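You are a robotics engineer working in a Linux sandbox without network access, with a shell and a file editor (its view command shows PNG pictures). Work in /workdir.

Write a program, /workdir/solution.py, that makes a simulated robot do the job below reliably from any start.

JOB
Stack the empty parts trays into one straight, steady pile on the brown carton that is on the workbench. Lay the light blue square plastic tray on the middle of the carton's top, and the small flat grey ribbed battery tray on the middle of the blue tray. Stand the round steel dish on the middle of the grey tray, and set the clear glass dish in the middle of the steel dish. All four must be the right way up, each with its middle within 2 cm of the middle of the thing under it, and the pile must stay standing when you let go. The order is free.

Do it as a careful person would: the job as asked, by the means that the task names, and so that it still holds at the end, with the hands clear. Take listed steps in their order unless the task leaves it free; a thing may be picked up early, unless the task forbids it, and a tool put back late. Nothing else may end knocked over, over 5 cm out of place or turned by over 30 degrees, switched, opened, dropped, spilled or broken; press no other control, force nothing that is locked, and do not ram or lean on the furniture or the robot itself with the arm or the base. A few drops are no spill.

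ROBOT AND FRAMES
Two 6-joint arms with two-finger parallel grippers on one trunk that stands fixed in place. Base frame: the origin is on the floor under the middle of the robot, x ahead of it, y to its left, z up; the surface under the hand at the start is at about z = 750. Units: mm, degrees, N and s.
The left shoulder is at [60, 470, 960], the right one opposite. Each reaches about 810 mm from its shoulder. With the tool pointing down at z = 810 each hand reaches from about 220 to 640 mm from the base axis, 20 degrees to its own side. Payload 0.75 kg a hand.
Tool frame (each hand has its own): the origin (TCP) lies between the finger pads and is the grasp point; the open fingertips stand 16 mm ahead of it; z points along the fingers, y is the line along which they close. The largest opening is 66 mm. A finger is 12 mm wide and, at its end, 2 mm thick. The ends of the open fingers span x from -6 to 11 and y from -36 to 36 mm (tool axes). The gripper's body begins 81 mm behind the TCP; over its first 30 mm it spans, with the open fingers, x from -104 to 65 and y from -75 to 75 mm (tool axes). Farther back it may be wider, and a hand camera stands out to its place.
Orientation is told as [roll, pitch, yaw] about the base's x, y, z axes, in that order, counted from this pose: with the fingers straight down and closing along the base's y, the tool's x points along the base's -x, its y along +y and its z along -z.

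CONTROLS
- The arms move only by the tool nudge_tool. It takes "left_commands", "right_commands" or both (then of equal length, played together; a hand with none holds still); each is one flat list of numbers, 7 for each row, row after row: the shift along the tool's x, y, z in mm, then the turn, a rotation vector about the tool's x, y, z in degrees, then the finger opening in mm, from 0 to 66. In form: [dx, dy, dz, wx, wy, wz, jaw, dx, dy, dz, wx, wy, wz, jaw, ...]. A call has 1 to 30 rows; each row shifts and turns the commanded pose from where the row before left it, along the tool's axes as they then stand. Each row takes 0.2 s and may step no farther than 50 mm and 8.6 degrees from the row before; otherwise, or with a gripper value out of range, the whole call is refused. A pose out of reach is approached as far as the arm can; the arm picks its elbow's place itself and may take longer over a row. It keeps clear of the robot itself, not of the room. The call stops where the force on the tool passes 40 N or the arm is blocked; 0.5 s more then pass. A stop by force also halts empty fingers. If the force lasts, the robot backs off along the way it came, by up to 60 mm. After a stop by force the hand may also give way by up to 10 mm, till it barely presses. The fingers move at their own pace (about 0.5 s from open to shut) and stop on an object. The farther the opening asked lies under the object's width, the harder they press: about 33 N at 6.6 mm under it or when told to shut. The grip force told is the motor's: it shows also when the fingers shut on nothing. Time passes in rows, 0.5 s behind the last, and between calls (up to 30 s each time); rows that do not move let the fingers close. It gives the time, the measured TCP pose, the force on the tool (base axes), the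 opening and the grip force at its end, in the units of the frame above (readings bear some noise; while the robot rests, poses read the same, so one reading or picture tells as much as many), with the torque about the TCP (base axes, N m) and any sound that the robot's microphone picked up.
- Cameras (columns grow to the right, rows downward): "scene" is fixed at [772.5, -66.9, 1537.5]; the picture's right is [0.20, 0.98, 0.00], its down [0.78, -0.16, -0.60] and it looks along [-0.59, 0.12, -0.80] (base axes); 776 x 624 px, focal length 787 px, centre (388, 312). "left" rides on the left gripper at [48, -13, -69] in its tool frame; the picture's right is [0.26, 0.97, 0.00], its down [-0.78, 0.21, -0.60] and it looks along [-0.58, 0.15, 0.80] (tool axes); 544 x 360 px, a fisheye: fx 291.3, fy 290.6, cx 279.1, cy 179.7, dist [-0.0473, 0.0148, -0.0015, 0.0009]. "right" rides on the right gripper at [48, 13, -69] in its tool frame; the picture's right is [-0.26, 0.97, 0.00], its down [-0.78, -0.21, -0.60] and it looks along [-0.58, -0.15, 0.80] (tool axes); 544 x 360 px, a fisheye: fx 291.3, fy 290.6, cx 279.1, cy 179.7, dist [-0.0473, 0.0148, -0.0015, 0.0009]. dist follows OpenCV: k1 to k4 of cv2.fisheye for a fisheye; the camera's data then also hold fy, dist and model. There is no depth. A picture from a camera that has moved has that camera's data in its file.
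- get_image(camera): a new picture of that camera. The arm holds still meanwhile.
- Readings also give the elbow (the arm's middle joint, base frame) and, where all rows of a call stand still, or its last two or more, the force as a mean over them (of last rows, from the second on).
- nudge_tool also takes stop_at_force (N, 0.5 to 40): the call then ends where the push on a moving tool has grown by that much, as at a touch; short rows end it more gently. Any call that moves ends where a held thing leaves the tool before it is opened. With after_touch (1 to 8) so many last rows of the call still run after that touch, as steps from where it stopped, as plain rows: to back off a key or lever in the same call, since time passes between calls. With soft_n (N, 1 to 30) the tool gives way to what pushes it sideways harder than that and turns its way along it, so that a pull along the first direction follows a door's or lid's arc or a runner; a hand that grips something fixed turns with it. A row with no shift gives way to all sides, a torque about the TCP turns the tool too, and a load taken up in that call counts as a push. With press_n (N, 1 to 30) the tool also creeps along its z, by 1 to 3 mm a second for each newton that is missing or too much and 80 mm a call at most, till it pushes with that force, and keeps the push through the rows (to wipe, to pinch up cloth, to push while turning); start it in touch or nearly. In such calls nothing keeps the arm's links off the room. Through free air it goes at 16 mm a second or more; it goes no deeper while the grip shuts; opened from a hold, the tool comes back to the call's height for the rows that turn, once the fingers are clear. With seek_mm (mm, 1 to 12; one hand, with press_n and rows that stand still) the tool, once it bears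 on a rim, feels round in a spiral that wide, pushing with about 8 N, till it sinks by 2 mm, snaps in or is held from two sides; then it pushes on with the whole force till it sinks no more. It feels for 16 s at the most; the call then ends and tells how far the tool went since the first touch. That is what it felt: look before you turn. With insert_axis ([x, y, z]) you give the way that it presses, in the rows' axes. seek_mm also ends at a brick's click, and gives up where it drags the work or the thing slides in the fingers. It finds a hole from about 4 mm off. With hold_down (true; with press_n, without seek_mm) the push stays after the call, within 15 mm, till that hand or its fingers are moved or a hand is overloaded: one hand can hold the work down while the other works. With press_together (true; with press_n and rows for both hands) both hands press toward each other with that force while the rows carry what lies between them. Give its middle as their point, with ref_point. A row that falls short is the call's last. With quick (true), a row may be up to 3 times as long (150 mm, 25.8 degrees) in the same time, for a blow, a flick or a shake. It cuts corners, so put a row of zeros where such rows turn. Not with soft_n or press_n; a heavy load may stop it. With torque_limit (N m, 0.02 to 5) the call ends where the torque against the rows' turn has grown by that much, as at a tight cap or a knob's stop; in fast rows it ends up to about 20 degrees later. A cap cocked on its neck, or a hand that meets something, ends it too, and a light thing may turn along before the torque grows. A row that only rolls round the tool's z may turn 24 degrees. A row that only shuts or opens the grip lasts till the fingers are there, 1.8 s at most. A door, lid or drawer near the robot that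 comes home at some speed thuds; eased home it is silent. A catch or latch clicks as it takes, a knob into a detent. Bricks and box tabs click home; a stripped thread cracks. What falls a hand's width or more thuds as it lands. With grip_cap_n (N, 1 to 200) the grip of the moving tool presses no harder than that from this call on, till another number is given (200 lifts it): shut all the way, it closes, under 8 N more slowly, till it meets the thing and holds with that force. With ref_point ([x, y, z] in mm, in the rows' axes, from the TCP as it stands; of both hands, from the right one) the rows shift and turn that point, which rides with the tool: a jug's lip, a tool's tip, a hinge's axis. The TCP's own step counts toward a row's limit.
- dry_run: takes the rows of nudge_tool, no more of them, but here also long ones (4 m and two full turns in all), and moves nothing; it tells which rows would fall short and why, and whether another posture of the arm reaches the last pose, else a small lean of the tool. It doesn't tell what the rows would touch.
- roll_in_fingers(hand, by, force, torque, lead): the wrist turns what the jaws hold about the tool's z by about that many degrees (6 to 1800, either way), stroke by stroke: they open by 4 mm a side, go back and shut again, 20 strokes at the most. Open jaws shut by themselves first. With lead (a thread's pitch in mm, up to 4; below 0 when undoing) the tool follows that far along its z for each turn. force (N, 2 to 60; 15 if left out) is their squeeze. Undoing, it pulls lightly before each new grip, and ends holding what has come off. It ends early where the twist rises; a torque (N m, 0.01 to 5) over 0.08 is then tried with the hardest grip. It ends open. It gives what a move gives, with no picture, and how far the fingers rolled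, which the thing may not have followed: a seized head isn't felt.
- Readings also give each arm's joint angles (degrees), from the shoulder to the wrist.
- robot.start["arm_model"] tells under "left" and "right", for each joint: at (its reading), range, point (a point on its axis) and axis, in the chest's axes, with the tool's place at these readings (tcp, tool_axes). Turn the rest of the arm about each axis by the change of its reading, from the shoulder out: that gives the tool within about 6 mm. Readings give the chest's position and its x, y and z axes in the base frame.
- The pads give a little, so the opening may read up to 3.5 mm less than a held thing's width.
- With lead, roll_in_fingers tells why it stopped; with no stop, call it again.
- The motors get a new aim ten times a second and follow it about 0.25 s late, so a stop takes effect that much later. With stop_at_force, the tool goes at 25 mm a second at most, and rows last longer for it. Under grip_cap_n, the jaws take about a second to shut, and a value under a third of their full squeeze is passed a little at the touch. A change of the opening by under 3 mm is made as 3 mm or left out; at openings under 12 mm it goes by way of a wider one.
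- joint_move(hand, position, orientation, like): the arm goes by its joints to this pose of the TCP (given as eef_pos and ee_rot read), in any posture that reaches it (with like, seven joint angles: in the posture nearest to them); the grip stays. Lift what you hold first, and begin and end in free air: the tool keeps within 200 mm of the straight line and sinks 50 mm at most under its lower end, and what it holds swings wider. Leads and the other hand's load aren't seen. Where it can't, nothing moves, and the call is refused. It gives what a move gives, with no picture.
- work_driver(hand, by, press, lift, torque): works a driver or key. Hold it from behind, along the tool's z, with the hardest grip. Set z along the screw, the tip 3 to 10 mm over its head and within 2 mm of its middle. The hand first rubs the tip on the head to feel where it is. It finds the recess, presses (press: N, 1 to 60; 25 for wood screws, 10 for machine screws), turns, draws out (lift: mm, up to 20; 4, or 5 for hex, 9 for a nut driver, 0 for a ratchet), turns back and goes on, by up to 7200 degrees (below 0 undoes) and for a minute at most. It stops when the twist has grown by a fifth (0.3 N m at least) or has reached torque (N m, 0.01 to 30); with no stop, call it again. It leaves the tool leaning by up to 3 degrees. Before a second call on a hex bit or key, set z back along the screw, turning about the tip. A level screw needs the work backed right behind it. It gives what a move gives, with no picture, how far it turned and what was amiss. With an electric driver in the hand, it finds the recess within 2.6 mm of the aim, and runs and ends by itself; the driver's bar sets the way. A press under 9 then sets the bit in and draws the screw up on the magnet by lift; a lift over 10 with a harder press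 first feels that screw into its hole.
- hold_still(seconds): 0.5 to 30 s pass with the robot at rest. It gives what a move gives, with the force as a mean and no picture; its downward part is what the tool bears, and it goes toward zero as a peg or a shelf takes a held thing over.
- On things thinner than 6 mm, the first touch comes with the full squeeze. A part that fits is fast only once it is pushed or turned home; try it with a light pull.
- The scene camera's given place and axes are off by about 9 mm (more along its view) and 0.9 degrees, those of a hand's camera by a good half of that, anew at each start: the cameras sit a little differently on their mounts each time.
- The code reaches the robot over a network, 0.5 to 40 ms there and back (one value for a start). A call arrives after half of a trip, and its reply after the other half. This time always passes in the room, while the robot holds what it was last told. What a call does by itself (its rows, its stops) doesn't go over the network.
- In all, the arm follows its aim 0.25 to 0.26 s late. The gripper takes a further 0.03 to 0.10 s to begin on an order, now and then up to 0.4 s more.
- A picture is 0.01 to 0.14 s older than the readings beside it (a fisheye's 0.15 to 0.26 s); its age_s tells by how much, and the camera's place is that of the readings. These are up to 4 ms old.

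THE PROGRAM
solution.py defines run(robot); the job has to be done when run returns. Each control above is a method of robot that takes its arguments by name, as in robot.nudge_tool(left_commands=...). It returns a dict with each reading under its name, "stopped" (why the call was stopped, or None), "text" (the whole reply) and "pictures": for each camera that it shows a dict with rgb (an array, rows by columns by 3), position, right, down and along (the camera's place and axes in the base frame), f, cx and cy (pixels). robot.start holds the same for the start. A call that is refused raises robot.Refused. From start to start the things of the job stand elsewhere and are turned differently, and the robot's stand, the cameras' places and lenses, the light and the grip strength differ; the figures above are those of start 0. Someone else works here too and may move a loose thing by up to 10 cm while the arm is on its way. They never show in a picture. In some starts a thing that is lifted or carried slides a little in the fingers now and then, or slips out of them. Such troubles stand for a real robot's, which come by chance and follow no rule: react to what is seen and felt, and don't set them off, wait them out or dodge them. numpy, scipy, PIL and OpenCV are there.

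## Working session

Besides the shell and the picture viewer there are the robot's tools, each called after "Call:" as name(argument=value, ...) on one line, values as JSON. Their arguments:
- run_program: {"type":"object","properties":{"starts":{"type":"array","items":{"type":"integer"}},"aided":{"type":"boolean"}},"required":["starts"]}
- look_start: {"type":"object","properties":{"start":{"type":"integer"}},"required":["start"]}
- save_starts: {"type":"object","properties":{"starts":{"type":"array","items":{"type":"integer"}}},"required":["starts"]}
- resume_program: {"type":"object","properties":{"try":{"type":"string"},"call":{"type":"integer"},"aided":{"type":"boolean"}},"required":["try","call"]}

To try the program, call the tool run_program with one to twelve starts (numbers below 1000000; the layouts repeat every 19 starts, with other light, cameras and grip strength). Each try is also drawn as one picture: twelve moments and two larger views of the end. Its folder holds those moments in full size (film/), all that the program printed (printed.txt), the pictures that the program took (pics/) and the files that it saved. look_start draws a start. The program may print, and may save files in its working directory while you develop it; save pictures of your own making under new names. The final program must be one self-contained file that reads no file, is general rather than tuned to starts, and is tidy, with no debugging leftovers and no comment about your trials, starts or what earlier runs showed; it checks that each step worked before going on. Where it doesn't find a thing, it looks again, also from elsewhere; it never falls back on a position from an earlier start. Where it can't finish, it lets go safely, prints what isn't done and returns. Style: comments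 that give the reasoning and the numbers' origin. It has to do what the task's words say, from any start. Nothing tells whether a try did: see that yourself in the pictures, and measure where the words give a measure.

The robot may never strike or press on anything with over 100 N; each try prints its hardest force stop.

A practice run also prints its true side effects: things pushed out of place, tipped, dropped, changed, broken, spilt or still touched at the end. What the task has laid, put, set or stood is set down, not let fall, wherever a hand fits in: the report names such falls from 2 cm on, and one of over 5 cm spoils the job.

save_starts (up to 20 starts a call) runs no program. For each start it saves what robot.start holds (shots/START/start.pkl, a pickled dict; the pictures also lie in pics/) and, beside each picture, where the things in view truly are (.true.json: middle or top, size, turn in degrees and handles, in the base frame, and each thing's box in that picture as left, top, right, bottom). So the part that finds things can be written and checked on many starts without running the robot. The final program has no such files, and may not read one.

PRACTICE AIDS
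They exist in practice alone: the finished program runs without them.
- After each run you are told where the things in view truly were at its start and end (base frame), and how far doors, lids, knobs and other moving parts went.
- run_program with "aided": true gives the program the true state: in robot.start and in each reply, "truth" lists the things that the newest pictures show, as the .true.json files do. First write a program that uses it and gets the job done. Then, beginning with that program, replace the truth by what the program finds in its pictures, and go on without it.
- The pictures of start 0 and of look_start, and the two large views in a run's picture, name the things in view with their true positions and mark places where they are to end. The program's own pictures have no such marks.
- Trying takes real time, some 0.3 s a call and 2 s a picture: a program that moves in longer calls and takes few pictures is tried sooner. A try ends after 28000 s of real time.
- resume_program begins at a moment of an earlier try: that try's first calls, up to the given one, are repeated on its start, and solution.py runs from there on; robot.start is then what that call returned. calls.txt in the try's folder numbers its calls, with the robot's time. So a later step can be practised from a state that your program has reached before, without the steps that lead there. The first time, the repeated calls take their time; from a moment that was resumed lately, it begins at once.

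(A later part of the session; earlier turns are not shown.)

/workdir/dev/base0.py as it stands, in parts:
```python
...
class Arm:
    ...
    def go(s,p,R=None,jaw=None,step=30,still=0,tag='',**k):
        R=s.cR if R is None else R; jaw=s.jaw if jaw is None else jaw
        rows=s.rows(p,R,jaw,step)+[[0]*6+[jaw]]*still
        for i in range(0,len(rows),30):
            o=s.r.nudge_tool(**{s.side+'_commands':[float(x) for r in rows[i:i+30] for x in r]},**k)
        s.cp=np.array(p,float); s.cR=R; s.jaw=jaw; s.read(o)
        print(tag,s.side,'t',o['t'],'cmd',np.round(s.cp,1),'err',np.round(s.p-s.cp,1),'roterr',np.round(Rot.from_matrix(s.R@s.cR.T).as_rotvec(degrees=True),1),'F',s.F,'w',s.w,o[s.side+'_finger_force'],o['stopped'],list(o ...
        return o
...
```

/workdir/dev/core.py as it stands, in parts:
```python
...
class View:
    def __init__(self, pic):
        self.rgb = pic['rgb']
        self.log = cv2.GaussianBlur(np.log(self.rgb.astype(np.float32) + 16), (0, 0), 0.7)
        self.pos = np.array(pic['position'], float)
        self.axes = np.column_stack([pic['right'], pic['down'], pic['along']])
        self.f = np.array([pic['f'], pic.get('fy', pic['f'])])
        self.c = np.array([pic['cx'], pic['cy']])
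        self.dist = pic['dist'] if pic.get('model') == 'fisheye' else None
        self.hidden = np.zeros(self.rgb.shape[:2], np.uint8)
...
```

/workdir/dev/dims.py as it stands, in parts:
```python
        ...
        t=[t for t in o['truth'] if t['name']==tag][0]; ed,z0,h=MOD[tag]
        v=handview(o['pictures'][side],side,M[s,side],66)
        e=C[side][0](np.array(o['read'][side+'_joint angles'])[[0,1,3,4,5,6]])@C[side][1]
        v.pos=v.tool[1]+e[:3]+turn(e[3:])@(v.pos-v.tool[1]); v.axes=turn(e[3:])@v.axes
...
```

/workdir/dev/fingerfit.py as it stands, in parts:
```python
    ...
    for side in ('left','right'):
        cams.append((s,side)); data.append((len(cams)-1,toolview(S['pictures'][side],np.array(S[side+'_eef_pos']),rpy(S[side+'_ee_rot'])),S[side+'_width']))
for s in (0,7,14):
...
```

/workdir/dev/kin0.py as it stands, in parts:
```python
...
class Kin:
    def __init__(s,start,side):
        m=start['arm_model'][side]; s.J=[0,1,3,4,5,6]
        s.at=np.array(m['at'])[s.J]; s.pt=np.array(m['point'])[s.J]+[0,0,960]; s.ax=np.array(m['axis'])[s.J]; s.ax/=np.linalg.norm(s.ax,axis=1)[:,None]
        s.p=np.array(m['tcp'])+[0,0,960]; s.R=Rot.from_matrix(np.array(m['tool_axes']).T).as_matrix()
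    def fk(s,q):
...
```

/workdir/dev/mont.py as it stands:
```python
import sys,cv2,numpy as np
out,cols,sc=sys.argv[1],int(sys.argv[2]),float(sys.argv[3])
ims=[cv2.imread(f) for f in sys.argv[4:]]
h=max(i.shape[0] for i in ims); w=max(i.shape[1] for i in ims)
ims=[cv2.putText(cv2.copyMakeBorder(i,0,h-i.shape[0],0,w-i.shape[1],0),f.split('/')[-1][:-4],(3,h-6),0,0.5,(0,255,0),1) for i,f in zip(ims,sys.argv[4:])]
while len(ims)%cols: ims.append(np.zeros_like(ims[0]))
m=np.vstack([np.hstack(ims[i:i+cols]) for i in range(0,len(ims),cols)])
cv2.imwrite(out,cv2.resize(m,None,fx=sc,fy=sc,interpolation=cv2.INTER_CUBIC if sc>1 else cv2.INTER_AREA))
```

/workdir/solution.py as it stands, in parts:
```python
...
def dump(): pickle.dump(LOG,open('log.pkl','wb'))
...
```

View /workdir/pics/a.png

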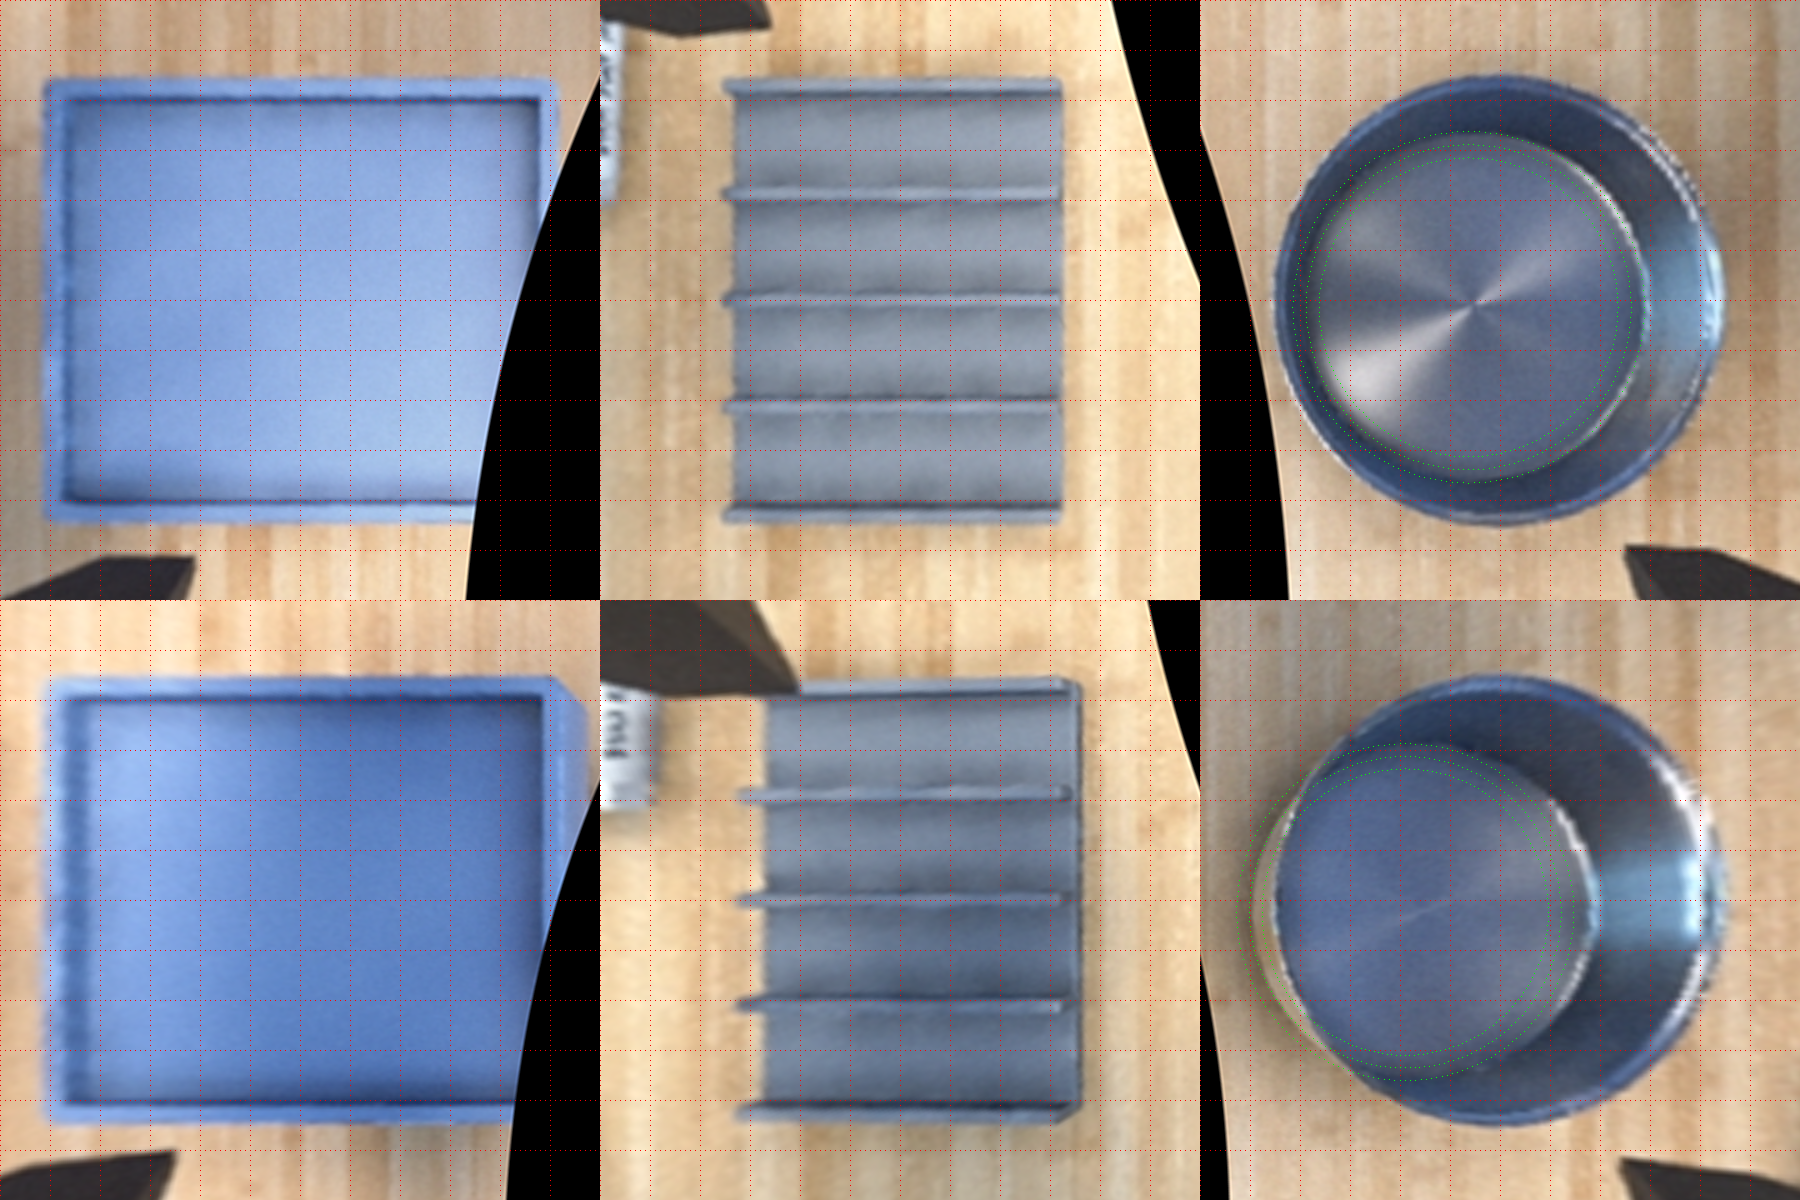

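```bash
mkdir -p /workdir/src; cd /workdir; cat > src/10_vision.py <<'E'
import itertools
import numpy as np, cv2
from scipy.spatial.transform import Rotation as Rot

BENCH = 750.0
UP = np.array([0.0, 0.0, 1.0])
DOWN_POSE = np.diag([-1.0, 1.0, -1.0])


def turn(vector):
    return Rot.from_rotvec(vector, degrees=True).as_matrix()


def turn_of(R):
    return Rot.from_matrix(R).as_rotvec(degrees=True)


def wrap(angle, period=360):
    return (angle + period / 2) % period - period / 2


class Pose:
    def __init__(self, R, p):
        self.R, self.p = np.array(R, float), np.array(p, float)

    def __matmul__(self, other):
        return Pose(self.R @ other.R, self.R @ other.p + self.p)

    def __call__(self, points):
        return np.asarray(points) @ self.R.T + self.p

    def inv(self):
        return Pose(self.R.T, -self.R.T @ self.p)

    def moved(self, step):
        """Shifted by step[:3] and turned about its own origin by step[3:], in outer axes."""
        return Pose(turn(step[3:]) @ self.R if len(step) > 3 else self.R, self.p + step[:3])

    def minus(self, other):
        return np.r_[self.p - other.p, turn_of(self.R @ other.R.T)]

    @property
    def yaw(self):
        return np.degrees(np.arctan2(self.R[1, 0] - self.R[0, 1], self.R[0, 0] + self.R[1, 1]))

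    @property
    def tilt(self):
        return np.degrees(np.arccos(np.clip(self.R[2, 2], -1, 1)))


def level(x, y, z, yaw=0):
    return Pose(turn([0, 0, yaw]), [x, y, z])


class View:
    def __init__(self, picture, camera=None):
        self.rgb = cv2.GaussianBlur(picture['rgb'].astype(np.float32) + 16, (0, 0), 0.7)
        self.camera = camera or camera_of(picture)
        self.f = np.array([picture['f'], picture.get('fy', picture['f'])])
        self.c = np.array([picture['cx'], picture['cy']])
        self.dist = picture['dist'] if picture.get('model') == 'fisheye' else None
        self.hidden = np.zeros(self.rgb.shape[:2], np.uint8)

    def project(self, points):
        q = (points - self.camera.p) @ self.camera.R
        if self.dist is None:
            return self.c + self.f * q[..., :2] / np.maximum(q[..., 2:], 1)
        r = np.hypot(q[..., :1], q[..., 1:2]) + 1e-9
        a = np.arctan2(r, q[..., 2:])
        return self.c + self.f * q[..., :2] / r * a * np.polyval([*self.dist[::-1], 1], a * a)

    def colours(self, px):
        px = px.astype(np.float32)
        return cv2.remap(self.rgb, px[..., 0], px[..., 1], cv2.INTER_LINEAR, borderMode=cv2.BORDER_REPLICATE)

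    def free(self, px):
        h, w = self.hidden.shape
        ij = np.round(px).astype(int)
        inner = np.clip(ij, 3, [w - 4, h - 4])
        return (ij == inner).all(-1) & (self.hidden[inner[..., 1], inner[..., 0]] == 0)

    def without(self, *bodies, margin=3):
        """A copy in which whatever lies behind these convex point sets is left out."""
        view = copy.copy(self)
        view.hidden = self.hidden.copy()
        for points in bodies:
            hull = cv2.convexHull(np.clip(self.project(points), -3000, 3000).astype(np.int32))
            cv2.fillConvexPoly(view.hidden, hull, 1)
            cv2.polylines(view.hidden, [hull], True, 1, 2 * margin + 1)
        return view

import copy

def camera_of(picture):
    axes = np.column_stack([picture['right'], picture['down'], picture['along']])
    return Pose(Rot.from_matrix(axes).as_matrix(), picture['position'])


ANY, BLUER, WARMER, DARKER, LINE = range(5)


def segment(a, b, look, step=3):
    a, b = np.array(a, float), np.array(b, float)
    length = np.linalg.norm(b - a)
    n = max(2, round(length / step))
    points = a + (b - a) * ((np.arange(n) + 1) / (n + 1))[:, None]
    return np.column_stack([points, np.tile((b - a) / length, (n, 1)), np.full(n, look)])


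def circle(radius, z, look, n=90):
    a = np.arange(n) * 2 * np.pi / n
    c, s, one = np.cos(a), np.sin(a), np.ones(n)
    return np.column_stack([radius * c, radius * s, z * one, -s, c, 0 * one, look * one])


def box_edges(eye, hx, hy, height, outline, crease=None):
    corners = [(hx, -hy), (hx, hy), (-hx, hy), (-hx, -hy)]
    seen = [eye[0] > hx, eye[1] > hy, eye[0] < -hx, eye[1] < -hy]
    edges = []
    for i in range(4):
        a, b = corners[i], corners[(i + 1) % 4]
        z = 0 if seen[i] else height
        edges.append(segment((*a, z), (*b, z), outline))
        if seen[i] and crease is not None:
            edges.append(segment((*a, height), (*b, height), crease))
        if seen[i] != seen[i - 1]:
            edges.append(segment((*a, 0), (*a, height), outline))
    return np.vstack(edges)


def carton_edges(eye, piled=False):
    return box_edges(eye, 55, 75, 50, ANY, ANY)


def blue_edges(eye, piled=False):
    return box_edges(eye, 51.8, 44.8, 13.8, BLUER)


def grey_edges(eye, piled=False):
    look = ANY if piled else BLUER
    edges = []
    for s in (1, -1):
        z = 0 if s * eye[1] > 42 else 8
        edges.append(segment((-32, 42 * s, z), (32, 42 * s, z), look))
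        z = 0 if s * eye[0] > 32 else 3
        edges.append(segment((32 * s, -42, z), (32 * s, 42, z), look))
    return np.vstack(edges)


def steel_edges(eye, piled=False):
    return circle(45, 25, ANY if piled else BLUER)


def glass_edges(eye, piled=False):
    return circle(40.5, 32, LINE)


def edge_peaks(view, px, normal, look, reach):
    k = np.arange(-reach - 4, reach + 4.1, 0.5)
    at = px[:, None] + k[None, :, None] * normal[:, None]
    profile = view.colours(at)
    slope = ((profile[:, 2:] - profile[:, :-2]) / cv2.blur(profile, (21, 1))[:, 1:-1])[:, 6:-6]
    bluer = slope[..., 2] - slope[..., 0]
    light = np.log(profile.mean(2))
    left, right = light[:, :-14], light[:, 14:]
    line = (np.minimum(left, right) + (left + right) / 2) / 2 - light[:, 7:-7]
    response = np.choose(look.astype(int)[:, None], [
        np.sqrt((slope ** 2).mean(2) + bluer ** 2), 1.5 * bluer, -1.5 * bluer, -slope.mean(2), 0.5 * line])
    a, b, c = response[:, :-2], response[:, 1:-1], response[:, 2:]
    peak = (b > a) & (b >= c) & (b > 0) & view.free(at[:, 8:-8])
    where = k[8:-8] + 0.25 * (a - c) / np.minimum(a - 2 * b + c, -1e-6) * peak
    return where, peak * b ** 2 / (b ** 2 + 0.06 ** 2)


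class Fit:
    def __init__(self, pose, score, seen, weight):
        self.pose, self.score, self.seen, self.weight = pose, score, seen, weight


def fit(view, edges, pose, sigma, reaches=(12, 6, 3, 2), expected=None):
    expected = expected or pose
    prior = np.diag(1 / np.array(sigma, float) ** 2)
    for reach in reaches:
        model = edges(pose.inv()(view.camera.p))
        centre = view.project(pose(model[:, :3].mean(0)))
        free = view.free(view.project(pose(model[:, :3])))
        if free.sum() < 10:
            return Fit(pose, 0, 0, prior)
        points, along, look = pose(model[free, :3]), model[free, 3:6] @ pose.R.T, model[free, 6]
        px = view.project(points)
        normal = (view.project(points + 0.1 * along) - px)[:, ::-1] * [1, -1]
        normal /= np.linalg.norm(normal, axis=1, keepdims=True) + 1e-9
        normal *= np.where(((centre - px) * normal).sum(1, keepdims=True) < 0, -1, 1)
        where, strength = edge_peaks(view, px, normal, look, reach)
        by_shift = np.column_stack([((view.project(points + 0.1 * e) - px) * normal).sum(1) * 10 for e in np.eye(3)])
        J = np.hstack([by_shift, np.radians(np.cross(points - pose.p, by_shift))])
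        pull = prior @ expected.minus(pose)
        step = np.zeros(6)
        for spread in reach * np.linspace(0.6, 0.35, 8):
            w = strength ** 2 * np.exp(-0.5 * ((where - (J @ step)[:, None]) / spread) ** 2)
            total = w.sum(1)
            trust = total / (total + 0.15) / (spread + 0.8) ** 2
            weight = J.T @ (J * trust[:, None]) + prior
            step = np.linalg.solve(weight, J.T @ (trust * (w * where).sum(1) / (total + 1e-9)) + pull)
        pose = pose.moved(step)
    hit = (strength * np.exp(-0.5 * (where - (J @ step)[:, None]) ** 2)).max(1)
    return Fit(pose, hit.mean(), free.mean(), weight)
E
cat > src/20_arm.py <<'E'


MOUNT = {side: Pose(Rot.from_matrix(np.transpose([[0.256 * s, 0.967, 0], [-0.775, 0.205 * s, -0.598],
                                                   [-0.578, 0.153 * s, 0.802]])).as_matrix(), [47.5, -12.7 * s, -69.3])
         for side, s in (('left', 1), ('right', -1))}
TIP_NEAR, TIP_FAR, TIP_BACK = (8.5, 0, 15.3), (-1.4, 0, 15.3), (8.5, 1.7, 15.3)
BACK_EDGE, FAR_EDGE = (14.3, 14.8, -14), (-15.4, 3.9, -24)
FINGER_WEDGE = [TIP_NEAR, TIP_FAR, TIP_BACK, BACK_EDGE, FAR_EDGE, (18, 25, -34), (16, 2, -34), (-28, 6, -60)]
FINGER_ROOT = [(x, y, z) for x, z in ((22, -31), (29, -40), (28, -56), (0, -60)) for y in (1, 14, 27)]


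def on_finger(points, opening, side):
    return (np.array(points, float) + [0, opening / 2, 0]) * [1, side, 1]


class Arm:
    JOINTS = [0, 1, 3, 4, 5, 6]
    LAG = np.array([[-0.15, -1.8, -0.5, 0.05, -0.3, -0.3], [0.15, 0.6, 0.5, 0.3, 0.2, 0.15]])

    def __init__(self, robot, side):
        self.robot, self.side = robot, side
        model = robot.start['arm_model'][side]
        chest = Pose(np.transpose(robot.start['chest axes']), robot.start['chest position'])
        self.home = np.array(model['at'])[self.JOINTS]
        self.limits = np.array(model['range'])[self.JOINTS]
        self.points = chest(np.array(model['point'])[self.JOINTS])
        self.axes = np.array(model['axis'])[self.JOINTS] @ chest.R.T
        self.axes /= np.linalg.norm(self.axes, axis=1, keepdims=True)
        self.home_tool = chest @ Pose(Rot.from_matrix(np.transpose(model['tool_axes'])).as_matrix(), model['tcp'])
        self.shoulder = self.points[1]
        self.mount = MOUNT[side]
        self.lag = self.LAG.copy()
        self.bias = np.zeros(6)
        _, J = self.forward(self.home)
        self.bias_cov = np.linalg.inv(np.diag(1 / np.array([1.5, 1.5, 1.5, 3, 2, 3.5]) ** 2) + J[:3].T @ J[:3] / 6 ** 2)
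        self.q = self.home
        self.read(robot.start)
        self.command = self.forward(self.q)[0]
        self.jaw = 66

    def forward(self, q):
        so_far, points, axes = Pose(np.eye(3), np.zeros(3)), [], []
        for point, axis, angle in zip(self.points, self.axes, q - self.home):
            points.append(so_far(point))
            axes.append(so_far.R @ axis)
            R = turn(axis * angle)
            so_far = so_far @ Pose(R, point - R @ point)
        tool = so_far @ self.home_tool
        return tool, np.hstack([np.radians(np.cross(axes, tool.p - points)), axes]).T

    def inverse(self, pose, q):
        for _ in range(30):
            tool, J = self.forward(q)
            error = pose.minus(tool)
            if np.abs(error).max() < 0.01:
                break
            step = np.linalg.solve(J.T @ J + 0.01 * np.eye(6), J.T @ error)
            q = q + step * min(1, 15 / np.abs(step).max())
        return q

    def read(self, reply):
        angles = reply[self.side + '_ee_rot']
        read = Pose(Rot.from_euler('xyz', angles, degrees=True).as_matrix() @ DOWN_POSE, reply[self.side + '_eef_pos'])
        self.q = self.inverse(read, np.array(reply[self.side + '_joint angles'])[self.JOINTS])
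        self.opening = reply[self.side + '_width']
        self.reply = reply

    @property
    def tool(self):
        return self.forward(self.q + self.bias)[0]

    def send(self, pose, jaw=None, speed=120, rest=1, **options):
        self.jaw = self.jaw if jaw is None else jaw
        shift, spin = pose.p - self.command.p, turn_of(self.command.R.T @ pose.R)
        n = int(max(1, np.ceil(np.linalg.norm(shift) / (0.2 * speed)), np.ceil(np.linalg.norm(spin) / 6)))
        rows = [[*(self.command.R @ turn(spin * i / n)).T @ shift / n, *spin / n, self.jaw] for i in range(n)]
        rows += [[0] * 6 + [self.jaw]] * rest
        for i in range(0, len(rows), 30):
            flat = [float(v) for row in rows[i:i + 30] for v in row]
            reply = self.robot.nudge_tool(**{self.side + '_commands': flat}, **options)
            self.read(reply)
            if reply['stopped']:
                self.command = self.forward(self.q)[0]
                return False
        self.command = pose
        return True

    def move(self, pose, jaw=None, speed=120, within=None, learn=True):
        goal = self.inverse(pose, self.q + self.bias) - self.bias
        for _ in range(4 if within else 1):
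            way, joints = (goal > self.q).astype(int), np.arange(6)
            moves = np.abs(goal - self.q) > [0.04, 0.05, 0.08, 0.15, 0.15, 0.3]
            aim = np.where(moves, goal + self.lag[way, joints], self.inverse(self.command, self.q))
            if not self.send(self.forward(aim)[0], jaw, speed):
                return False
            if learn:
                lag = np.clip(aim - self.q, self.LAG[way, joints] - 0.9, self.LAG[way, joints] + 0.9)
                self.lag[way[moves], joints[moves]] = lag[moves]
            if within and np.linalg.norm(self.tool.p - pose.p) < within:
                break
        return True

    def grip(self, jaw, **options):
        return self.send(self.command, jaw, rest=3, **options)

    def look(self):
        picture = self.robot.get_image(camera=self.side)['pictures'][self.side]
        self.q = self.inverse(camera_of(picture) @ MOUNT[self.side].inv(), self.q)
        tool = self.tool
        return View(picture, tool @ self.mount).without(*(
            tool(on_finger(part, self.opening, s)) for part in (FINGER_WEDGE, FINGER_ROOT) for s in (1, -1)))

    def calibrate_camera(self, picture):
        def edges(eye):
            lines = (TIP_BACK, BACK_EDGE), (TIP_NEAR, TIP_FAR), (TIP_FAR, FAR_EDGE)
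            return np.vstack([segment(*on_finger(line, self.opening, s), ANY, 1.5) for line in lines for s in (1, -1)])
        view = View(picture, MOUNT[self.side])
        fits = [fit(view, edges, level(*start), [6, 6, 6, 0.4, 0.4, 0.4], (24, 12, 6, 3, 2), level(0, 0, 0))
                for start in itertools.product((-6, 6), repeat=3)]
        best = max(fits, key=lambda f: f.score)
        self.mount = best.pose.inv() @ MOUNT[self.side]
        return best

    def learn_level(self, found, z):
        tool, J = self.forward(self.q + self.bias)
        H = np.vstack([J[2] + np.radians(np.cross(J[3:].T, found.pose.p - tool.p))[:, 2], J[3], J[4]])
        error = level(*found.pose.p[:2], z, found.pose.yaw).minus(found.pose)[2:5]
        noise = np.linalg.inv(found.weight)[2:5, 2:5] * 2 + np.diag([2.0, 0.4, 0.4]) ** 2
        gain = self.bias_cov @ H.T @ np.linalg.inv(H @ self.bias_cov @ H.T + noise)
        self.bias = self.bias + gain @ error
        self.bias_cov = self.bias_cov - gain @ H @ self.bias_cov
        return self.tool @ tool.inv() @ found.pose
E
cat > dev/t1.py <<'E'
import sys,pickle; 
exec(open('src/10_vision.py').read()+open('src/20_arm.py').read())
np.set_printoptions(precision=1,suppress=True,linewidth=200)
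M=pickle.load(open('dev/mounts.pkl','rb'))
class Rb: pass
for s in range(19):
    r=Rb(); r.start=pickle.load(open(f'shots/{s}/start.pkl','rb')); o=''
    for side in('left','right'):
        a=Arm(r,side); b=a.calibrate_camera(r.start['pictures'][side]); o+=' %.2f %s'%(b.score,a.mount.p-MOUNT[side].p-M[s,side][:3])
    print(s,o)
print(np.sqrt(np.diag(a.bias_cov)))
E
python3 dev/t1.py
```

```text
0  0.95 [0.3 0.  0.2] 0.91 [-0.4  0.3 -0.2]
1  0.95 [ 0.2 -0.2  0.3] 0.94 [-0.2 -0.1 -0.1]
2  0.84 [ 0.1 -0.3  0.4] 0.95 [-0.1 -0.2 -0.2]
3  0.94 [ 0.2 -0.2  0.1] 0.96 [ 0.  -0.2  0. ]
4  0.94 [ 0.1 -0.  -0. ] 0.95 [ 0.1 -0.2  0.1]
5  0.94 [ 0.3 -0.1  0.1] 0.94 [-0.2 -0.1 -0.3]
6  0.96 [0.4 0.1 0.1] 0.92 [-0.3  0.  -0.3]
7  0.93 [0.3 0.1 0.3] 0.96 [ 0.1 -0.4 -0.2]
8  0.91 [0.4 0.3 0.3] 0.96 [-0.1 -0.5 -0.2]
9  0.94 [0.4 0.  0.4] 0.96 [-0.1 -0.2 -0.1]
10  0.95 [0.2 0.4 0.3] 0.95 [-0.1 -0.2 -0.3]
11  0.93 [0.2 0.1 0.2] 0.92 [-0.1 -0.3 -0.3]
12  0.96 [ 0.1 -0.2  0.2] 0.94 [-0.2  0.1 -0.2]
13  0.92 [0.2 0.2 0.2] 0.96 [-0.2 -0.  -0.2]
14  0.94 [ 0.3 -0.3  0.3] 0.92 [-0.4 -0.2 -0.4]
15  0.94 [0.3 0.  0.2] 0.94 [-0.2  0.  -0.2]
16  0.93 [ 0.2 -0.   0.2] 0.93 [-0.1  0.   0.1]
17  0.90 [ 0.2 -0.2  0.2] 0.95 [-0.3 -0.1 -0.2]
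18  0.93 [0.3 0.2 0.4] 0.94 [-0.1 -0.2  0.1]
[1.1 0.9 1.1 2.4 1.5 3.5]
```

```bash
cd /workdir; cat > dev/exp1.py <<'E'

import pickle
np.set_printoptions(precision=1,suppress=True,linewidth=200)
LOGF=open('log.txt','w'); SHOTS=[]
def log(*a): print(*a,file=LOGF,flush=True)
NAME={'blue':'board holder','grey':'battery tray','steel':'steel parts dish','glass':'glass dish','carton':'sensor board carton'}
EDG={'blue':blue_edges,'grey':grey_edges,'steel':steel_edges,'glass':glass_edges,'carton':carton_edges}
HT={'blue':14,'grey':8,'steel':25,'glass':32,'carton':50}
# offset of wall, slope, tip height, depth, open
GR={'blue':(43,0,8,5,22),'grey':(0,0,2,5,60),'steel':(42.5,9,9,16,26),'glass':(40.5,0,24,8,26)}
def grasp(n,lean,s,yaw):
    off,slope,tip,depth,op=GR[n]
    R=turn([s*slope,0,0])@turn([0,-lean,0])@DOWN_POSE
    p=np.array([0,-s*off,0.])-R@[3.5,0,15.3-depth/2]; p[2]=tip-min((R@TIP_NEAR)[2],(R@TIP_FAR)[2])
    return level(0,0,0,yaw)@Pose(R,p)
def tr(robot,n,cam='scene'):
    o=robot.get_image(camera=cam); return {k:[t for t in o['truth'] if t['name']==v] for k,v in NAME.items()}[n][0]
def trs(A,n):
    t=[t for t in A.reply['truth'] if t['name']==NAME[n]][0]; return t
def tpose(t,n): return level(t['centre'][0],t['centre'][1],t['centre'][2]-HT[n]/2,t['yaw'])
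def show(A,n,tag):
    t=trs(A,n); log('  ',tag,'t',A.reply['t'],'tool',A.tool.p,'w',A.opening,A.reply[A.side+'_finger_force'],'F',A.reply[A.side+'_ft_force'],'truth',t['centre'],t['yaw'],'tilt',t['tilt'],t['foot_top_z'],A.reply['stopped'])
def see(A,n,pose,tag,learn=True,sig=(15,15,6,2,2,5)):
    v=A.look(); f=fit(v,EDG[n],pose,sig,(20,12,6,3,2)); SHOTS.append((tag,n,v.camera,A.tool,A.opening,f.pose,A.reply['truth']))
    q=A.learn_level(f,pose.p[2]) if learn and f.score>.5 else f.pose
    log('  see',tag,'%.2f %.2f'%(f.score,f.seen),f.pose.minus(pose),'->',q.minus(pose),'bias',A.bias); return q
def run(robot):
    AR={s:Arm(robot,s) for s in('left','right')}
    for s,A in AR.items(): A.calibrate_camera(robot.start['pictures'][s])
    def park(A):
        sg=1 if A.side=='left' else -1
        A.move(Pose(A.tool.R,[*A.tool.p[:2],max(A.tool.p[2],940)]),66); A.move(Pose(DOWN_POSE,[330,sg*400,960]),speed=200)
    park(AR['right']); park(AR['left'])
    under='carton'; rest={'blue':50,'grey':9,'steel':8,'glass':8}
    for n,side,lean in PLAN:
        A=AR[side]; s=1 if side=='left' else -1
        t=trs(A,n); P=tpose(t,n); P=level(*P.p[:2],790 if n=='blue' else 750,0)
        U=tpose(trs(A,under),under); d=U.p-A.shoulder; az=np.degrees(np.arctan2(d[1],d[0]))
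        gy=0 if n in('blue','grey') else az
        G=grasp(n,lean,s,gy); log(n,side,lean)
        A.move(Pose(G.R,(P@G).p*[1,1,0]+[0,0,940]),66)
        A.move(Pose(G.R,P.p-G.R[:,2]*110)); q=see(A,n,P,'far'); P=level(*q.p[:2],P.p[2],q.yaw)
        A.move((P@G).moved([0,0,40]),within=3); q=see(A,n,P,'mid'); P=level(*q.p,q.yaw)
        A.move((P@G).moved([0,0,12+GR[n][3]]),GR[n][4],within=1.5); q=see(A,n,P,'near'); P=level(*q.p,q.yaw)
        A.move((P@G).moved([0,0,3+GR[n][3]]),speed=40,within=1); log('  err',A.tool.minus(P@G))
        A.move((P@G).moved([0,0,-2 if n in('blue','grey') else 0]),speed=30,learn=False); log('  err',A.tool.minus(P@G)); show(A,n,'down')
        A.look()
        A.grip(0 if n!='grey' else 30); show(A,n,'shut'); log('  err',A.tool.minus(P@G)); hold=A.tool.inv()@P
        A.look()
        A.move(A.tool.moved([0,0,25]),speed=40); show(A,n,'up')
        q=see(A,n,A.tool@hold,'held',False,(4,4,4,5,5,5)); hold=A.tool.inv()@q
        A.move(A.tool.moved([0,0,U.p[2]+HT[under]+30-q.p[2]]),speed=60); show(A,n,'up2')
        U=tpose(trs(A,under),under); yaw={'blue':-45,'grey':U.yaw+90+wrap(az-U.yaw-90,180) }.get(n,0)
        goal=level(*U.p[:2],U.p[2]+rest[n],yaw)
        Rt=(level(0,0,0,yaw)@G).R
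        def at(h): 
            return Pose(Rt,goal.p+[0,0,h]-Rt@hold.p)
        h0=HT[under]-rest[n]
        A.move(at(h0+30),speed=80,within=3); show(A,n,'over'); see(A,n,A.tool@hold,'over',False,(4,4,4,5,5,5)); robot.get_image(camera='scene')
        for h in (15,6):
            goal.p[:2]+=U.p[:2]-np.array(trs(A,n)['centre'][:2])+((A.tool@hold).p-goal.p)[:2]
            A.move(at(h0+h),speed=40,within=1); show(A,n,'h%d'%h); A.look()
        goal.p[:2]+=U.p[:2]-np.array(trs(A,n)['centre'][:2])+((A.tool@hold).p-goal.p)[:2]
        for h in ([-3] if n!='glass' else [12,8,4,0,-4]):
            A.move(at(h),speed=30,learn=False); show(A,n,'set %d'%h); log('  err',A.tool.minus(at(h)))
        A.look()
        A.grip(16 if n!='grey' else 56); show(A,n,'open'); A.look()
        A.move(A.tool.moved([0,0,30]),speed=40); show(A,n,'left'); A.look()
        A.move(Pose(A.tool.R,goal.p-A.tool.R[:,2]*110),66); A.look()
        park(A); robot.get_image(camera='scene'); under=n
    pickle.dump([(a,b,(c.R,c.p),(d.R,d.p),e,(f.R,f.p),g) for a,b,c,d,e,f,g in SHOTS],open('shots.pkl','wb'))
E
cat src/10_vision.py src/20_arm.py dev/exp1.py > solution.py; echo "PLAN=[('blue','left',5),('grey','right',25),('steel','right',15),('glass','left',5)]" >> solution.py
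```

```text
(no output)
```

Call:
run_program(starts=[0], aided=true)

```text
start 0: the program ran to its end; ended at 203 s after 190 calls; force stops 0; side effects: cell tray tipped; cell tray doesn't lie flat; picture: runs/004_start0/film.png
truly, at the start (base frame, mm): board holder middle [400.0, 270.0, 797.0], turned 180.0 degrees; sensor board carton middle [420.0, 50.0, 775.0], turned 180.0 degrees; battery tray middle [298.0, -72.0, 754.0], turned 180.0 degrees; steel parts dish middle [381.0, -229.0, 763.0], turned 95.0 degrees; glass dish middle [296.0, 124.0, 766.0], turned 165.0 degrees; wire reel middle [400.0, 270.0, 770.0], turned 180.0 degrees; solder wire dispenser middle [486.0, -128.0, 758.0], turned 2.0 degrees; sensor board middle [570.0, -130.0, 756.0], turned -96.0 degrees; cross screwdriver middle [590.0, 185.0, 765.0], turned -175.0 degrees; controller board middle [570.0, 0.0, 758.0], turned -83.0 degrees; fume extractor switch middle [703.0, -163.0, 883.0], turned to -12.0 degrees (shut -12.0, open 12.0); soldering iron middle [677.0, -240.0, 794.0], turned -90.0 degrees; soldering iron cord middle [571.0, -338.0, 757.0]; antistatic brush middle [672.0, 110.0, 756.0], turned -172.0 degrees; extractor rotor middle [728.0, -120.0, 815.0], turned to 0.0 degrees (shut 0.0, open 360.0); fume extractor middle [735.0, -120.0, 824.0], turned -90.0 degrees
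truly, at the end (base frame, mm): board holder middle [422.0, 51.0, 807.0], turned 137.0 degrees; sensor board carton middle [420.0, 50.0, 775.0], turned 180.0 degrees; battery tray middle [335.0, -15.0, 780.0], turned 90.0 degrees; steel parts dish middle [299.0, -21.0, 774.0], turned 115.0 degrees; glass dish middle [385.0, 11.0, 829.0], turned 163.0 degrees; wire reel middle [400.0, 270.0, 770.0], turned 180.0 degrees; cartridge fuse middle [495.0, -500.0, 753.0], turned -11.0 degrees; soldering iron cord middle [571.0, -338.0, 757.0]; rechargeable battery middle [600.0, -440.0, 757.0], turned 180.0 degrees; usb stick middle [538.0, -591.0, 754.0], turned -110.0 degrees; solder wire dispenser middle [486.0, -128.0, 758.0], turned 2.0 degrees; rechargeable battery middle [600.0, -600.0, 757.0], turned 180.0 degrees; cross screwdriver middle [590.0, 185.0, 765.0], turned -175.0 degrees; rechargeable battery middle [580.0, -630.0, 757.0], turned 180.0 degrees; soldering iron middle [677.0, -240.0, 794.0], turned -90.0 degrees; leather desk pad middle [374.0, -738.0, 751.0], turned -179.0 degrees
truly, parts that move: fume extractor switch turns from -12 (shut) to 12 (open) degrees: -12 at the start, -12 to -12 on the way, -12 at the end; extractor rotor turns from 0 (shut) to 360 (open) degrees: 0 at the start, 0 to 0 on the way, 0 at the end; temperature knob turns from 0 (shut) to 240 (open) degrees: 0 at the start, 0 to 0 on the way, 0 at the end; soldering station switch turns from -12 (shut) to 12 (open) degrees: -12 at the start, -12 to -12 on the way, -12 at the end
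```

```bash
cd /workdir; cut -c1-200 runs/004_start0/log.txt | head -64
```

```text
blue left 5
  see far 0.93 0.81 [ 0.4 -3.5  0.1 -1.2  0.1  0.9] -> [ 0.3 -1.3 -0.  -0.3 -0.  -0. ] bias [ 0.3  0.1 -0.1 -0.9  0.4 -0.2]
  see mid 0.92 0.71 [-1.1 -0.8 -0.8 -0.4 -0.8 -0.1] -> [-2.5  0.4 -0.3 -0.1 -0.4 -0.2] bias [ 0.3  0.1 -0.2 -0.8  1.  -0.4]
  see near 0.86 0.63 [-0.2  1.5 -0.3 -0.7 -0.2  0.1] -> [-0.4  2.2 -0.1 -0.4 -0.1 -0.3] bias [ 0.4  0.2 -0.3 -1.   1.2 -0.6]
  err [-0.2 -0.9  8.   0.1 -0.  -0. ]
  err [ 2.5 -1.2  2.9 -0.4 -0.5 -0. ]
   down t 15.2 tool [401.7 227.1 816.4] w 22.1 0.2 F [-1.1, -2.1, 15.4] truth [402.0, 269.0, 797.0] -180.0 tilt 1 [790.0, 805.0] None
   shut t 16.7 tool [402.3 226.9 816. ] w 3.1 32.8 F [-3.5, 1.5, 12.6] truth [402.0, 270.0, 797.0] -179.0 tilt 1 [790.0, 805.0] None
  err [ 3.  -1.5  2.4 -0.6 -0.5 -0. ]
   up t 18.9 tool [404.6 225.4 839.3] w 2.9 33.1 F [-1.7, 0.0, -10.3] truth [405.0, 268.0, 819.0] -180.0 tilt 1 [812.0, 826.0] None
  see held 0.91 0.34 [ 2.6 -0.7 -0.9 -0.7  0.1  0.2] -> [ 2.6 -0.7 -0.9 -0.7  0.1  0.2] bias [ 0.4  0.2 -0.3 -1.   1.2 -0.6]
   up2 t 20.1 tool [403.7 226.2 858.1] w 2.9 33.0 F [-1.4, -1.2, -10.6] truth [404.0, 269.0, 838.0] -180.0 tilt 1 [830.0, 845.0] None
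   over t 26.6 tool [389.7  13.9 857.9] w 2.9 33.0 F [4.6, -4.6, -6.2] truth [422.0, 46.0, 837.0] 135.0 tilt 1 [829.0, 845.0] None
  see over 0.92 0.34 [-1.2 -1.2  0.3 -0.2 -0.2 -0.5] -> [-1.2 -1.2  0.3 -0.2 -0.2 -0.5] bias [ 0.4  0.2 -0.3 -1.   1.2 -0.6]
   h15 t 32.0 tool [389.4  17.4 845.3] w 2.9 32.7 F [15.7, -20.4, -3.1] truth [421.0, 49.0, 824.0] 135.0 tilt 1 [817.0, 832.0] None
   h6 t 37.5 tool [388.6  18.7 831.7] w 2.9 32.7 F [-13.4, 18.5, -0.3] truth [420.0, 51.0, 811.0] 136.0 tilt 1 [803.0, 819.0] None
   set -3 t 38.6 tool [389.9  17.3 826.9] w 2.9 33.6 F [2.2, -3.7, 7.6] truth [421.0, 50.0, 807.0] 136.0 tilt 0 [800.0, 814.0] None
  err [ 1.8 -0.7  3.6 -0.3 -0.2  0.3]
   open t 40.4 tool [389.7  17.3 827.3] w 15.8 0.1 F [-6.5, 10.3, -1.4] truth [422.0, 50.0, 807.0] 136.0 tilt 0 [800.0, 814.0] None
   left t 42.8 tool [391.   18.3 856. ] w 15.8 0.1 F [-0.6, 0.4, -8.2] truth [422.0, 50.0, 807.0] 136.0 tilt 0 [800.0, 814.0] None
grey right 25
  see far 0.87 1.00 [-2.8 -4.2 -3.8  1.3  2.8 -3.8] -> [ 1.7 -0.2  0.7  0.1  0.5 -0.7] bias [ 1.   0.2 -0.1 -3.   0.4 -0.4]
  see mid 0.87 0.83 [-1.4  0.1  0.7  0.1  0.5  0. ] -> [-1.3  0.6  0.3  0.   0.3  0.3] bias [ 1.1  0.3 -0.2 -3.3  0.3 -0.3]
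  see near 0.87 0.84 [-0.1  0.1 -0.1 -0.   0.2 -0.1] -> [-0.1  0.3 -0.1 -0.   0.1 -0.1] bias [ 1.2  0.4 -0.2 -3.4  0.3 -0.2]
  err [-0.7 -0.2  7.5  0.1  0.2  0. ]
  err [ 0.8  1.1  2.   0.2 -0.2 -0.1]
   down t 67.5 tool [297.  -70.2 771.7] w 59.8 0.0 F [-4.7, -10.6, 10.6] truth [300.0, -70.0, 754.0] -180.0 tilt 0 [750.0, 758.0] None
   shut t 69.0 tool [297.8 -69.3 771.8] w 41.8 32.8 F [-3.5, -10.6, 10.6] truth [300.0, -71.0, 754.0] 180.0 tilt 0 [750.0, 758.0] None
  err [ 1.6  2.   2.1  0.4 -0.4 -0.2]
   up t 71.0 tool [296.8 -69.3 794.2] w 41.8 33.1 F [0.2, 0.3, -9.1] truth [299.0, -70.0, 776.0] -180.0 tilt 0 [772.0, 780.0] None
  see held 0.66 0.69 [ 2.2  1.7 -0.5 -0.   0.   0. ] -> [ 2.2  1.7 -0.5 -0.   0.   0. ] bias [ 1.2  0.4 -0.2 -3.4  0.3 -0.2]
   up2 t 73.0 tool [297.1 -70.  859.7] w 41.8 33.4 F [0.9, -0.4, -9.4] truth [299.0, -71.0, 841.0] -180.0 tilt 0 [837.0, 845.0] None
   over t 80.3 tool [400.6  20.9 846.5] w 41.8 33.3 F [5.3, 8.2, -0.6] truth [404.0, 26.0, 831.0] 70.0 tilt 23 [813.0, 850.0] None
  see over 0.48 0.68 [ 0.9 -0.5  0.5  1.2  0.5 -1.9] -> [ 0.9 -0.5  0.5  1.2  0.5 -1.9] bias [ 1.2  0.4 -0.2 -3.4  0.3 -0.2]
   h15 t 85.4 tool [400.3  18.7 844.7] w 41.8 32.6 F [1.1, 2.3, -7.0] truth [403.0, 24.0, 829.0] 69.0 tilt 21 [812.0, 846.0] None
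   h6 t 90.0 tool [403.4  20.2 835.2] w 41.8 33.1 F [8.1, 10.4, 7.3] truth [407.0, 26.0, 820.0] 69.0 tilt 8 [810.0, 831.0] None
   set -3 t 92.0 tool [398.8  14.5 833.3] w 41.8 32.9 F [-5.5, -10.2, 17.9] truth [402.0, 20.0, 818.0] 68.0 tilt 5 [810.0, 827.0] None
  err [-26.  -37.6   5.1  18.8 -12.5   1.5]
   open t 93.5 tool [399.2  13.2 832.1] w 55.3 0.1 F [11.5, 13.4, 20.6] truth [397.0, 21.0, 818.0] 68.0 tilt 4 [811.0, 825.0] None
   left t 95.9 tool [395.9  12.3 850.6] w 55.8 0.1 F [-2.1, -3.6, -0.6] truth [394.0, 18.0, 818.0] 68.0 tilt 0 [814.0, 822.0] None
steel right 15
  see far 0.88 1.00 [ 1.6 -3.3 -1.6 -0.9 -1.  -0. ] -> [ 2.1 -3.1 -1.2 -0.6 -0.6 -1.1] bias [ 1.   0.5 -0.6 -3.   0.8  0.5]
  see mid 0.84 0.93 [-1.7  1.9  0.4 -0.2 -0.5  0. ] -> [-2.1  1.3  0.2 -0.1 -0.3 -0.6] bias [ 1.   0.5 -0.7 -2.9  1.   1. ]
  see near 0.84 0.83 [-0.3 -0.8 -0.1 -0.3 -0.3  0. ] -> [-0.5 -1.2 -0.1 -0.2 -0.2 -0.4] bias [ 1.   0.5 -0.7 -2.8  1.   1.2]
  err [-0.6 -0.  18.9 -0.2  0.2  0.1]
  err [ 0.5  0.8 -0.8 -0.  -0.   0.1]
   down t 112.6 tool [ 346.6 -204.   775.1] w 25.7 0.0 F [1.2, 1.3, 5.9] truth [381.0, -229.0, 763.0] 95.0 tilt 0 [750.0, 775.0] None
   shut t 114.2 tool [ 347.1 -204.4  775.5] w 3.2 33.3 F [1.0, 1.9, 8.4] truth [383.0, -227.0, 763.0] 99.0 tilt 0 [750.0, 775.0] None
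  err [ 1.   0.4 -0.4  0.2 -0.  -0.1]
   up t 116.1 tool [ 345.  -206.6  800.7] w 2.0 33.3 F [0.0, -1.6, -11.1] truth [380.0, -229.0, 781.0] 100.0 tilt 9 [759.0, 803.0] None
  see held 0.46 0.46 [ 1.9  3.5 -0.8  5.8  1.  -0. ] -> [ 1.9  3.5 -0.8  5.8  1.  -0. ] bias [ 1.   0.5 -0.7 -2.8  1.   1.2]
   up2 t 118.3 tool [ 345.7 -205.5  877.5] w 2.0 33.3 F [-0.8, -0.3, -10.9] truth [380.0, -227.0, 858.0] 101.0 tilt 9 [836.0, 880.0] None
   over t 125.2 tool [358.7  39.1 873.8] w 2.0 33.3 F [10.0, 20.8, -2.2] truth [395.0, 20.0, 854.0] 103.0 tilt 10 [831.0, 877.0] None
  see over 0.85 0.49 [-2.3  0.4 -4.6 -0.3  6.2  0.6] -> [-2.3  0.4 -4.6 -0.3  6.2  0.6] bias [ 1.   0.5 -0.7 -2.8  1.   1.2]
   h15 t 130.4 tool [357.8  38.5 866.8] w 2.0 33.5 F [8.8, 17.0, -4.3] truth [394.0, 19.0, 847.0] 102.0 tilt 10 [824.0, 870.0] None
   h6 t 135.7 tool [360.9  36.4 856.5] w 2.0 33.0 F [7.3, 11.8, -3.4] truth [398.0, 17.0, 838.0] 103.0 tilt 8 [816.0, 859.0] None
   set -3 t 137.8 tool [358.1  36.6 848.9] w 2.7 32.3 F [2.3, 0.2, 10.0] truth [396.0, 18.0, 835.0] 105.0 tilt 2 [821.0, 849.0] None
  err [ 0.2  0.1  3.5  0.2 -0.5  0.6]
   open t 139.2 tool [355.   35.5 841.4] w 15.7 0.0 F [-0.6, -2.5, 5.3] truth [389.0, 14.0, 836.0] 103.0 tilt 23 [804.0, 869.0] None
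   left t 141.5 tool [353.9  35.5 868.9] w 15.7 0.2 F [2.8, 5.2, -7.7] truth [388.0, 10.0, 832.0] 103.0 tilt 21 [798.0, 867.0] None
glass left 5
  see far 0.90 1.00 [-1.8 -0.9 -1.2 -1.3 -1.  -0. ] -> [-2.1 -0.5 -1.1 -1.3 -0.9  0.5] bias [ 0.3  0.2 -0.3 -1.   1.4 -0.2]
  see mid 0.82 0.89 [ 1.2  0.3  0.2 -0.4 -3.1 -0. ] -> [-0.2  1.5 -0.1 -0.4 -2.6  1.6] bias [ 0.2  0.2 -0.4 -0.5  1.7  0.9]
  see near 0.81 0.77 [-0.1 -0.2  0.6 -0.2 -2.6 -0. ] -> [-0.9  0.6  0.4 -0.3 -2.2  1.3] bias [ 0.1  0.2 -0.5 -0.2  1.9  1.9]
```

```bash
cd /workdir; cut -c1-200 runs/004_start0/log.txt | sed -n '65,76p'; P=runs/004_start0/pics; ls $P/*.png | xargs -n1 basename | tr '\n' ' '; L=($(ls $P/*left.png)); R=($(ls $P/*right.png)); python3 dev/mont.py pics/a.png 3 1 ${L[4]} ${L[7]} ${L[9]} ${R[4]} ${R[6]} ${R[9]} ${R[17]} ${R[19]} ${R[21]} ${L[17]} ${L[19]} ${L[20]}
```

```text
  err [ 0.3  0.9 11.3  0.1  0.1 -0.1]
  err [ 0.8  0.1  1.7 -0.2 -0.1  0.4]
   down t 165.0 tool [258.9 104.5 792. ] w 26.5 0.0 F [0.6, -1.3, 5.7] truth [296.0, 124.0, 766.0] 165.0 tilt 0 [750.0, 782.0] None
   shut t 167.0 tool [258.7 105.1 790.6] w 2.3 33.1 F [-2.4, 4.2, 5.2] truth [297.0, 125.0, 766.0] 166.0 tilt 0 [750.0, 782.0] None
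  err [ 0.6  0.7  0.3  0.1 -0.2  0.1]
   up t 168.9 tool [258.2 104.9 813.5] w 2.2 32.9 F [-0.2, 1.4, -10.7] truth [295.0, 125.0, 787.0] 167.0 tilt 3 [767.0, 806.0] None
  see held 0.72 0.49 [-1.4  1.  -1.4 -1.9  1.   0. ] -> [-1.4  1.  -1.4 -1.9  1.   0. ] bias [ 0.1  0.2 -0.5 -0.2  1.9  1.9]
   up2 t 170.3 tool [256.2 104.8 848.7] w 2.2 33.2 F [0.5, 1.3, -10.0] truth [293.0, 125.0, 821.0] 167.0 tilt 3 [802.0, 841.0] None
   over t 173.9 tool [353.8 -10.4 916.2] w 2.2 33.0 F [-14.6, 21.9, -4.6] truth [392.0, 6.0, 888.0] 163.0 tilt 4 [868.0, 908.0] None
  see over 0.84 0.50 [-0.3  0.8 -1.4  0.9  0.9 -0.1] -> [-0.3  0.8 -1.4  0.9  0.9 -0.1] bias [ 0.1  0.2 -0.5 -0.2  1.9  1.9]
   h15 t 177.0 tool [350.1  -6.3 901.8] w 2.2 33.1 F [14.3, -21.4, -0.9] truth [389.0, 10.0, 874.0] 163.0 tilt 3 [855.0, 894.0] None
   h6 t 182.2 tool [351.   -7.2 895.5] w 2.2 33.1 F [15.5, -24.2, -1.9] truth [389.0, 10.0, 868.0] 164.0 tilt 3 [848.0, 887.0] None
000_left.png 000_right.png 000_scene.png 008_left.png 011_left.png 013_left.png 016_left.png 019_left.png 021_left.png 028_left.png 029_scene.png 035_left.png 041_left.png 043_left.png 045_left.png 048_left.png 050_left.png 054_scene.png 058_right.png 063_right.png 069_right.png 076_right.png 078_right.png 081_right.png 088_right.png 089_scene.png 095_right.png 100_right.png 103_right.png 105_right.png 107_right.png 110_right.png 114_scene.png 117_right.png 120_right.png 122_right.png 125_right.png 127_right.png 130_right.png 137_right.png 138_scene.png 143_right.png 149_right.png 151_right.png 153_right.png 156_right.png 158_right.png 161_scene.png 164_left.png 169_left.png 174_left.png 181_left.png 183_left.png 185_left.png 190_left.png 191_scene.png 195_left.png 200_left.png 207_left.png 210_left.png 212_left.png 214_left.png 217_scene.png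 
```

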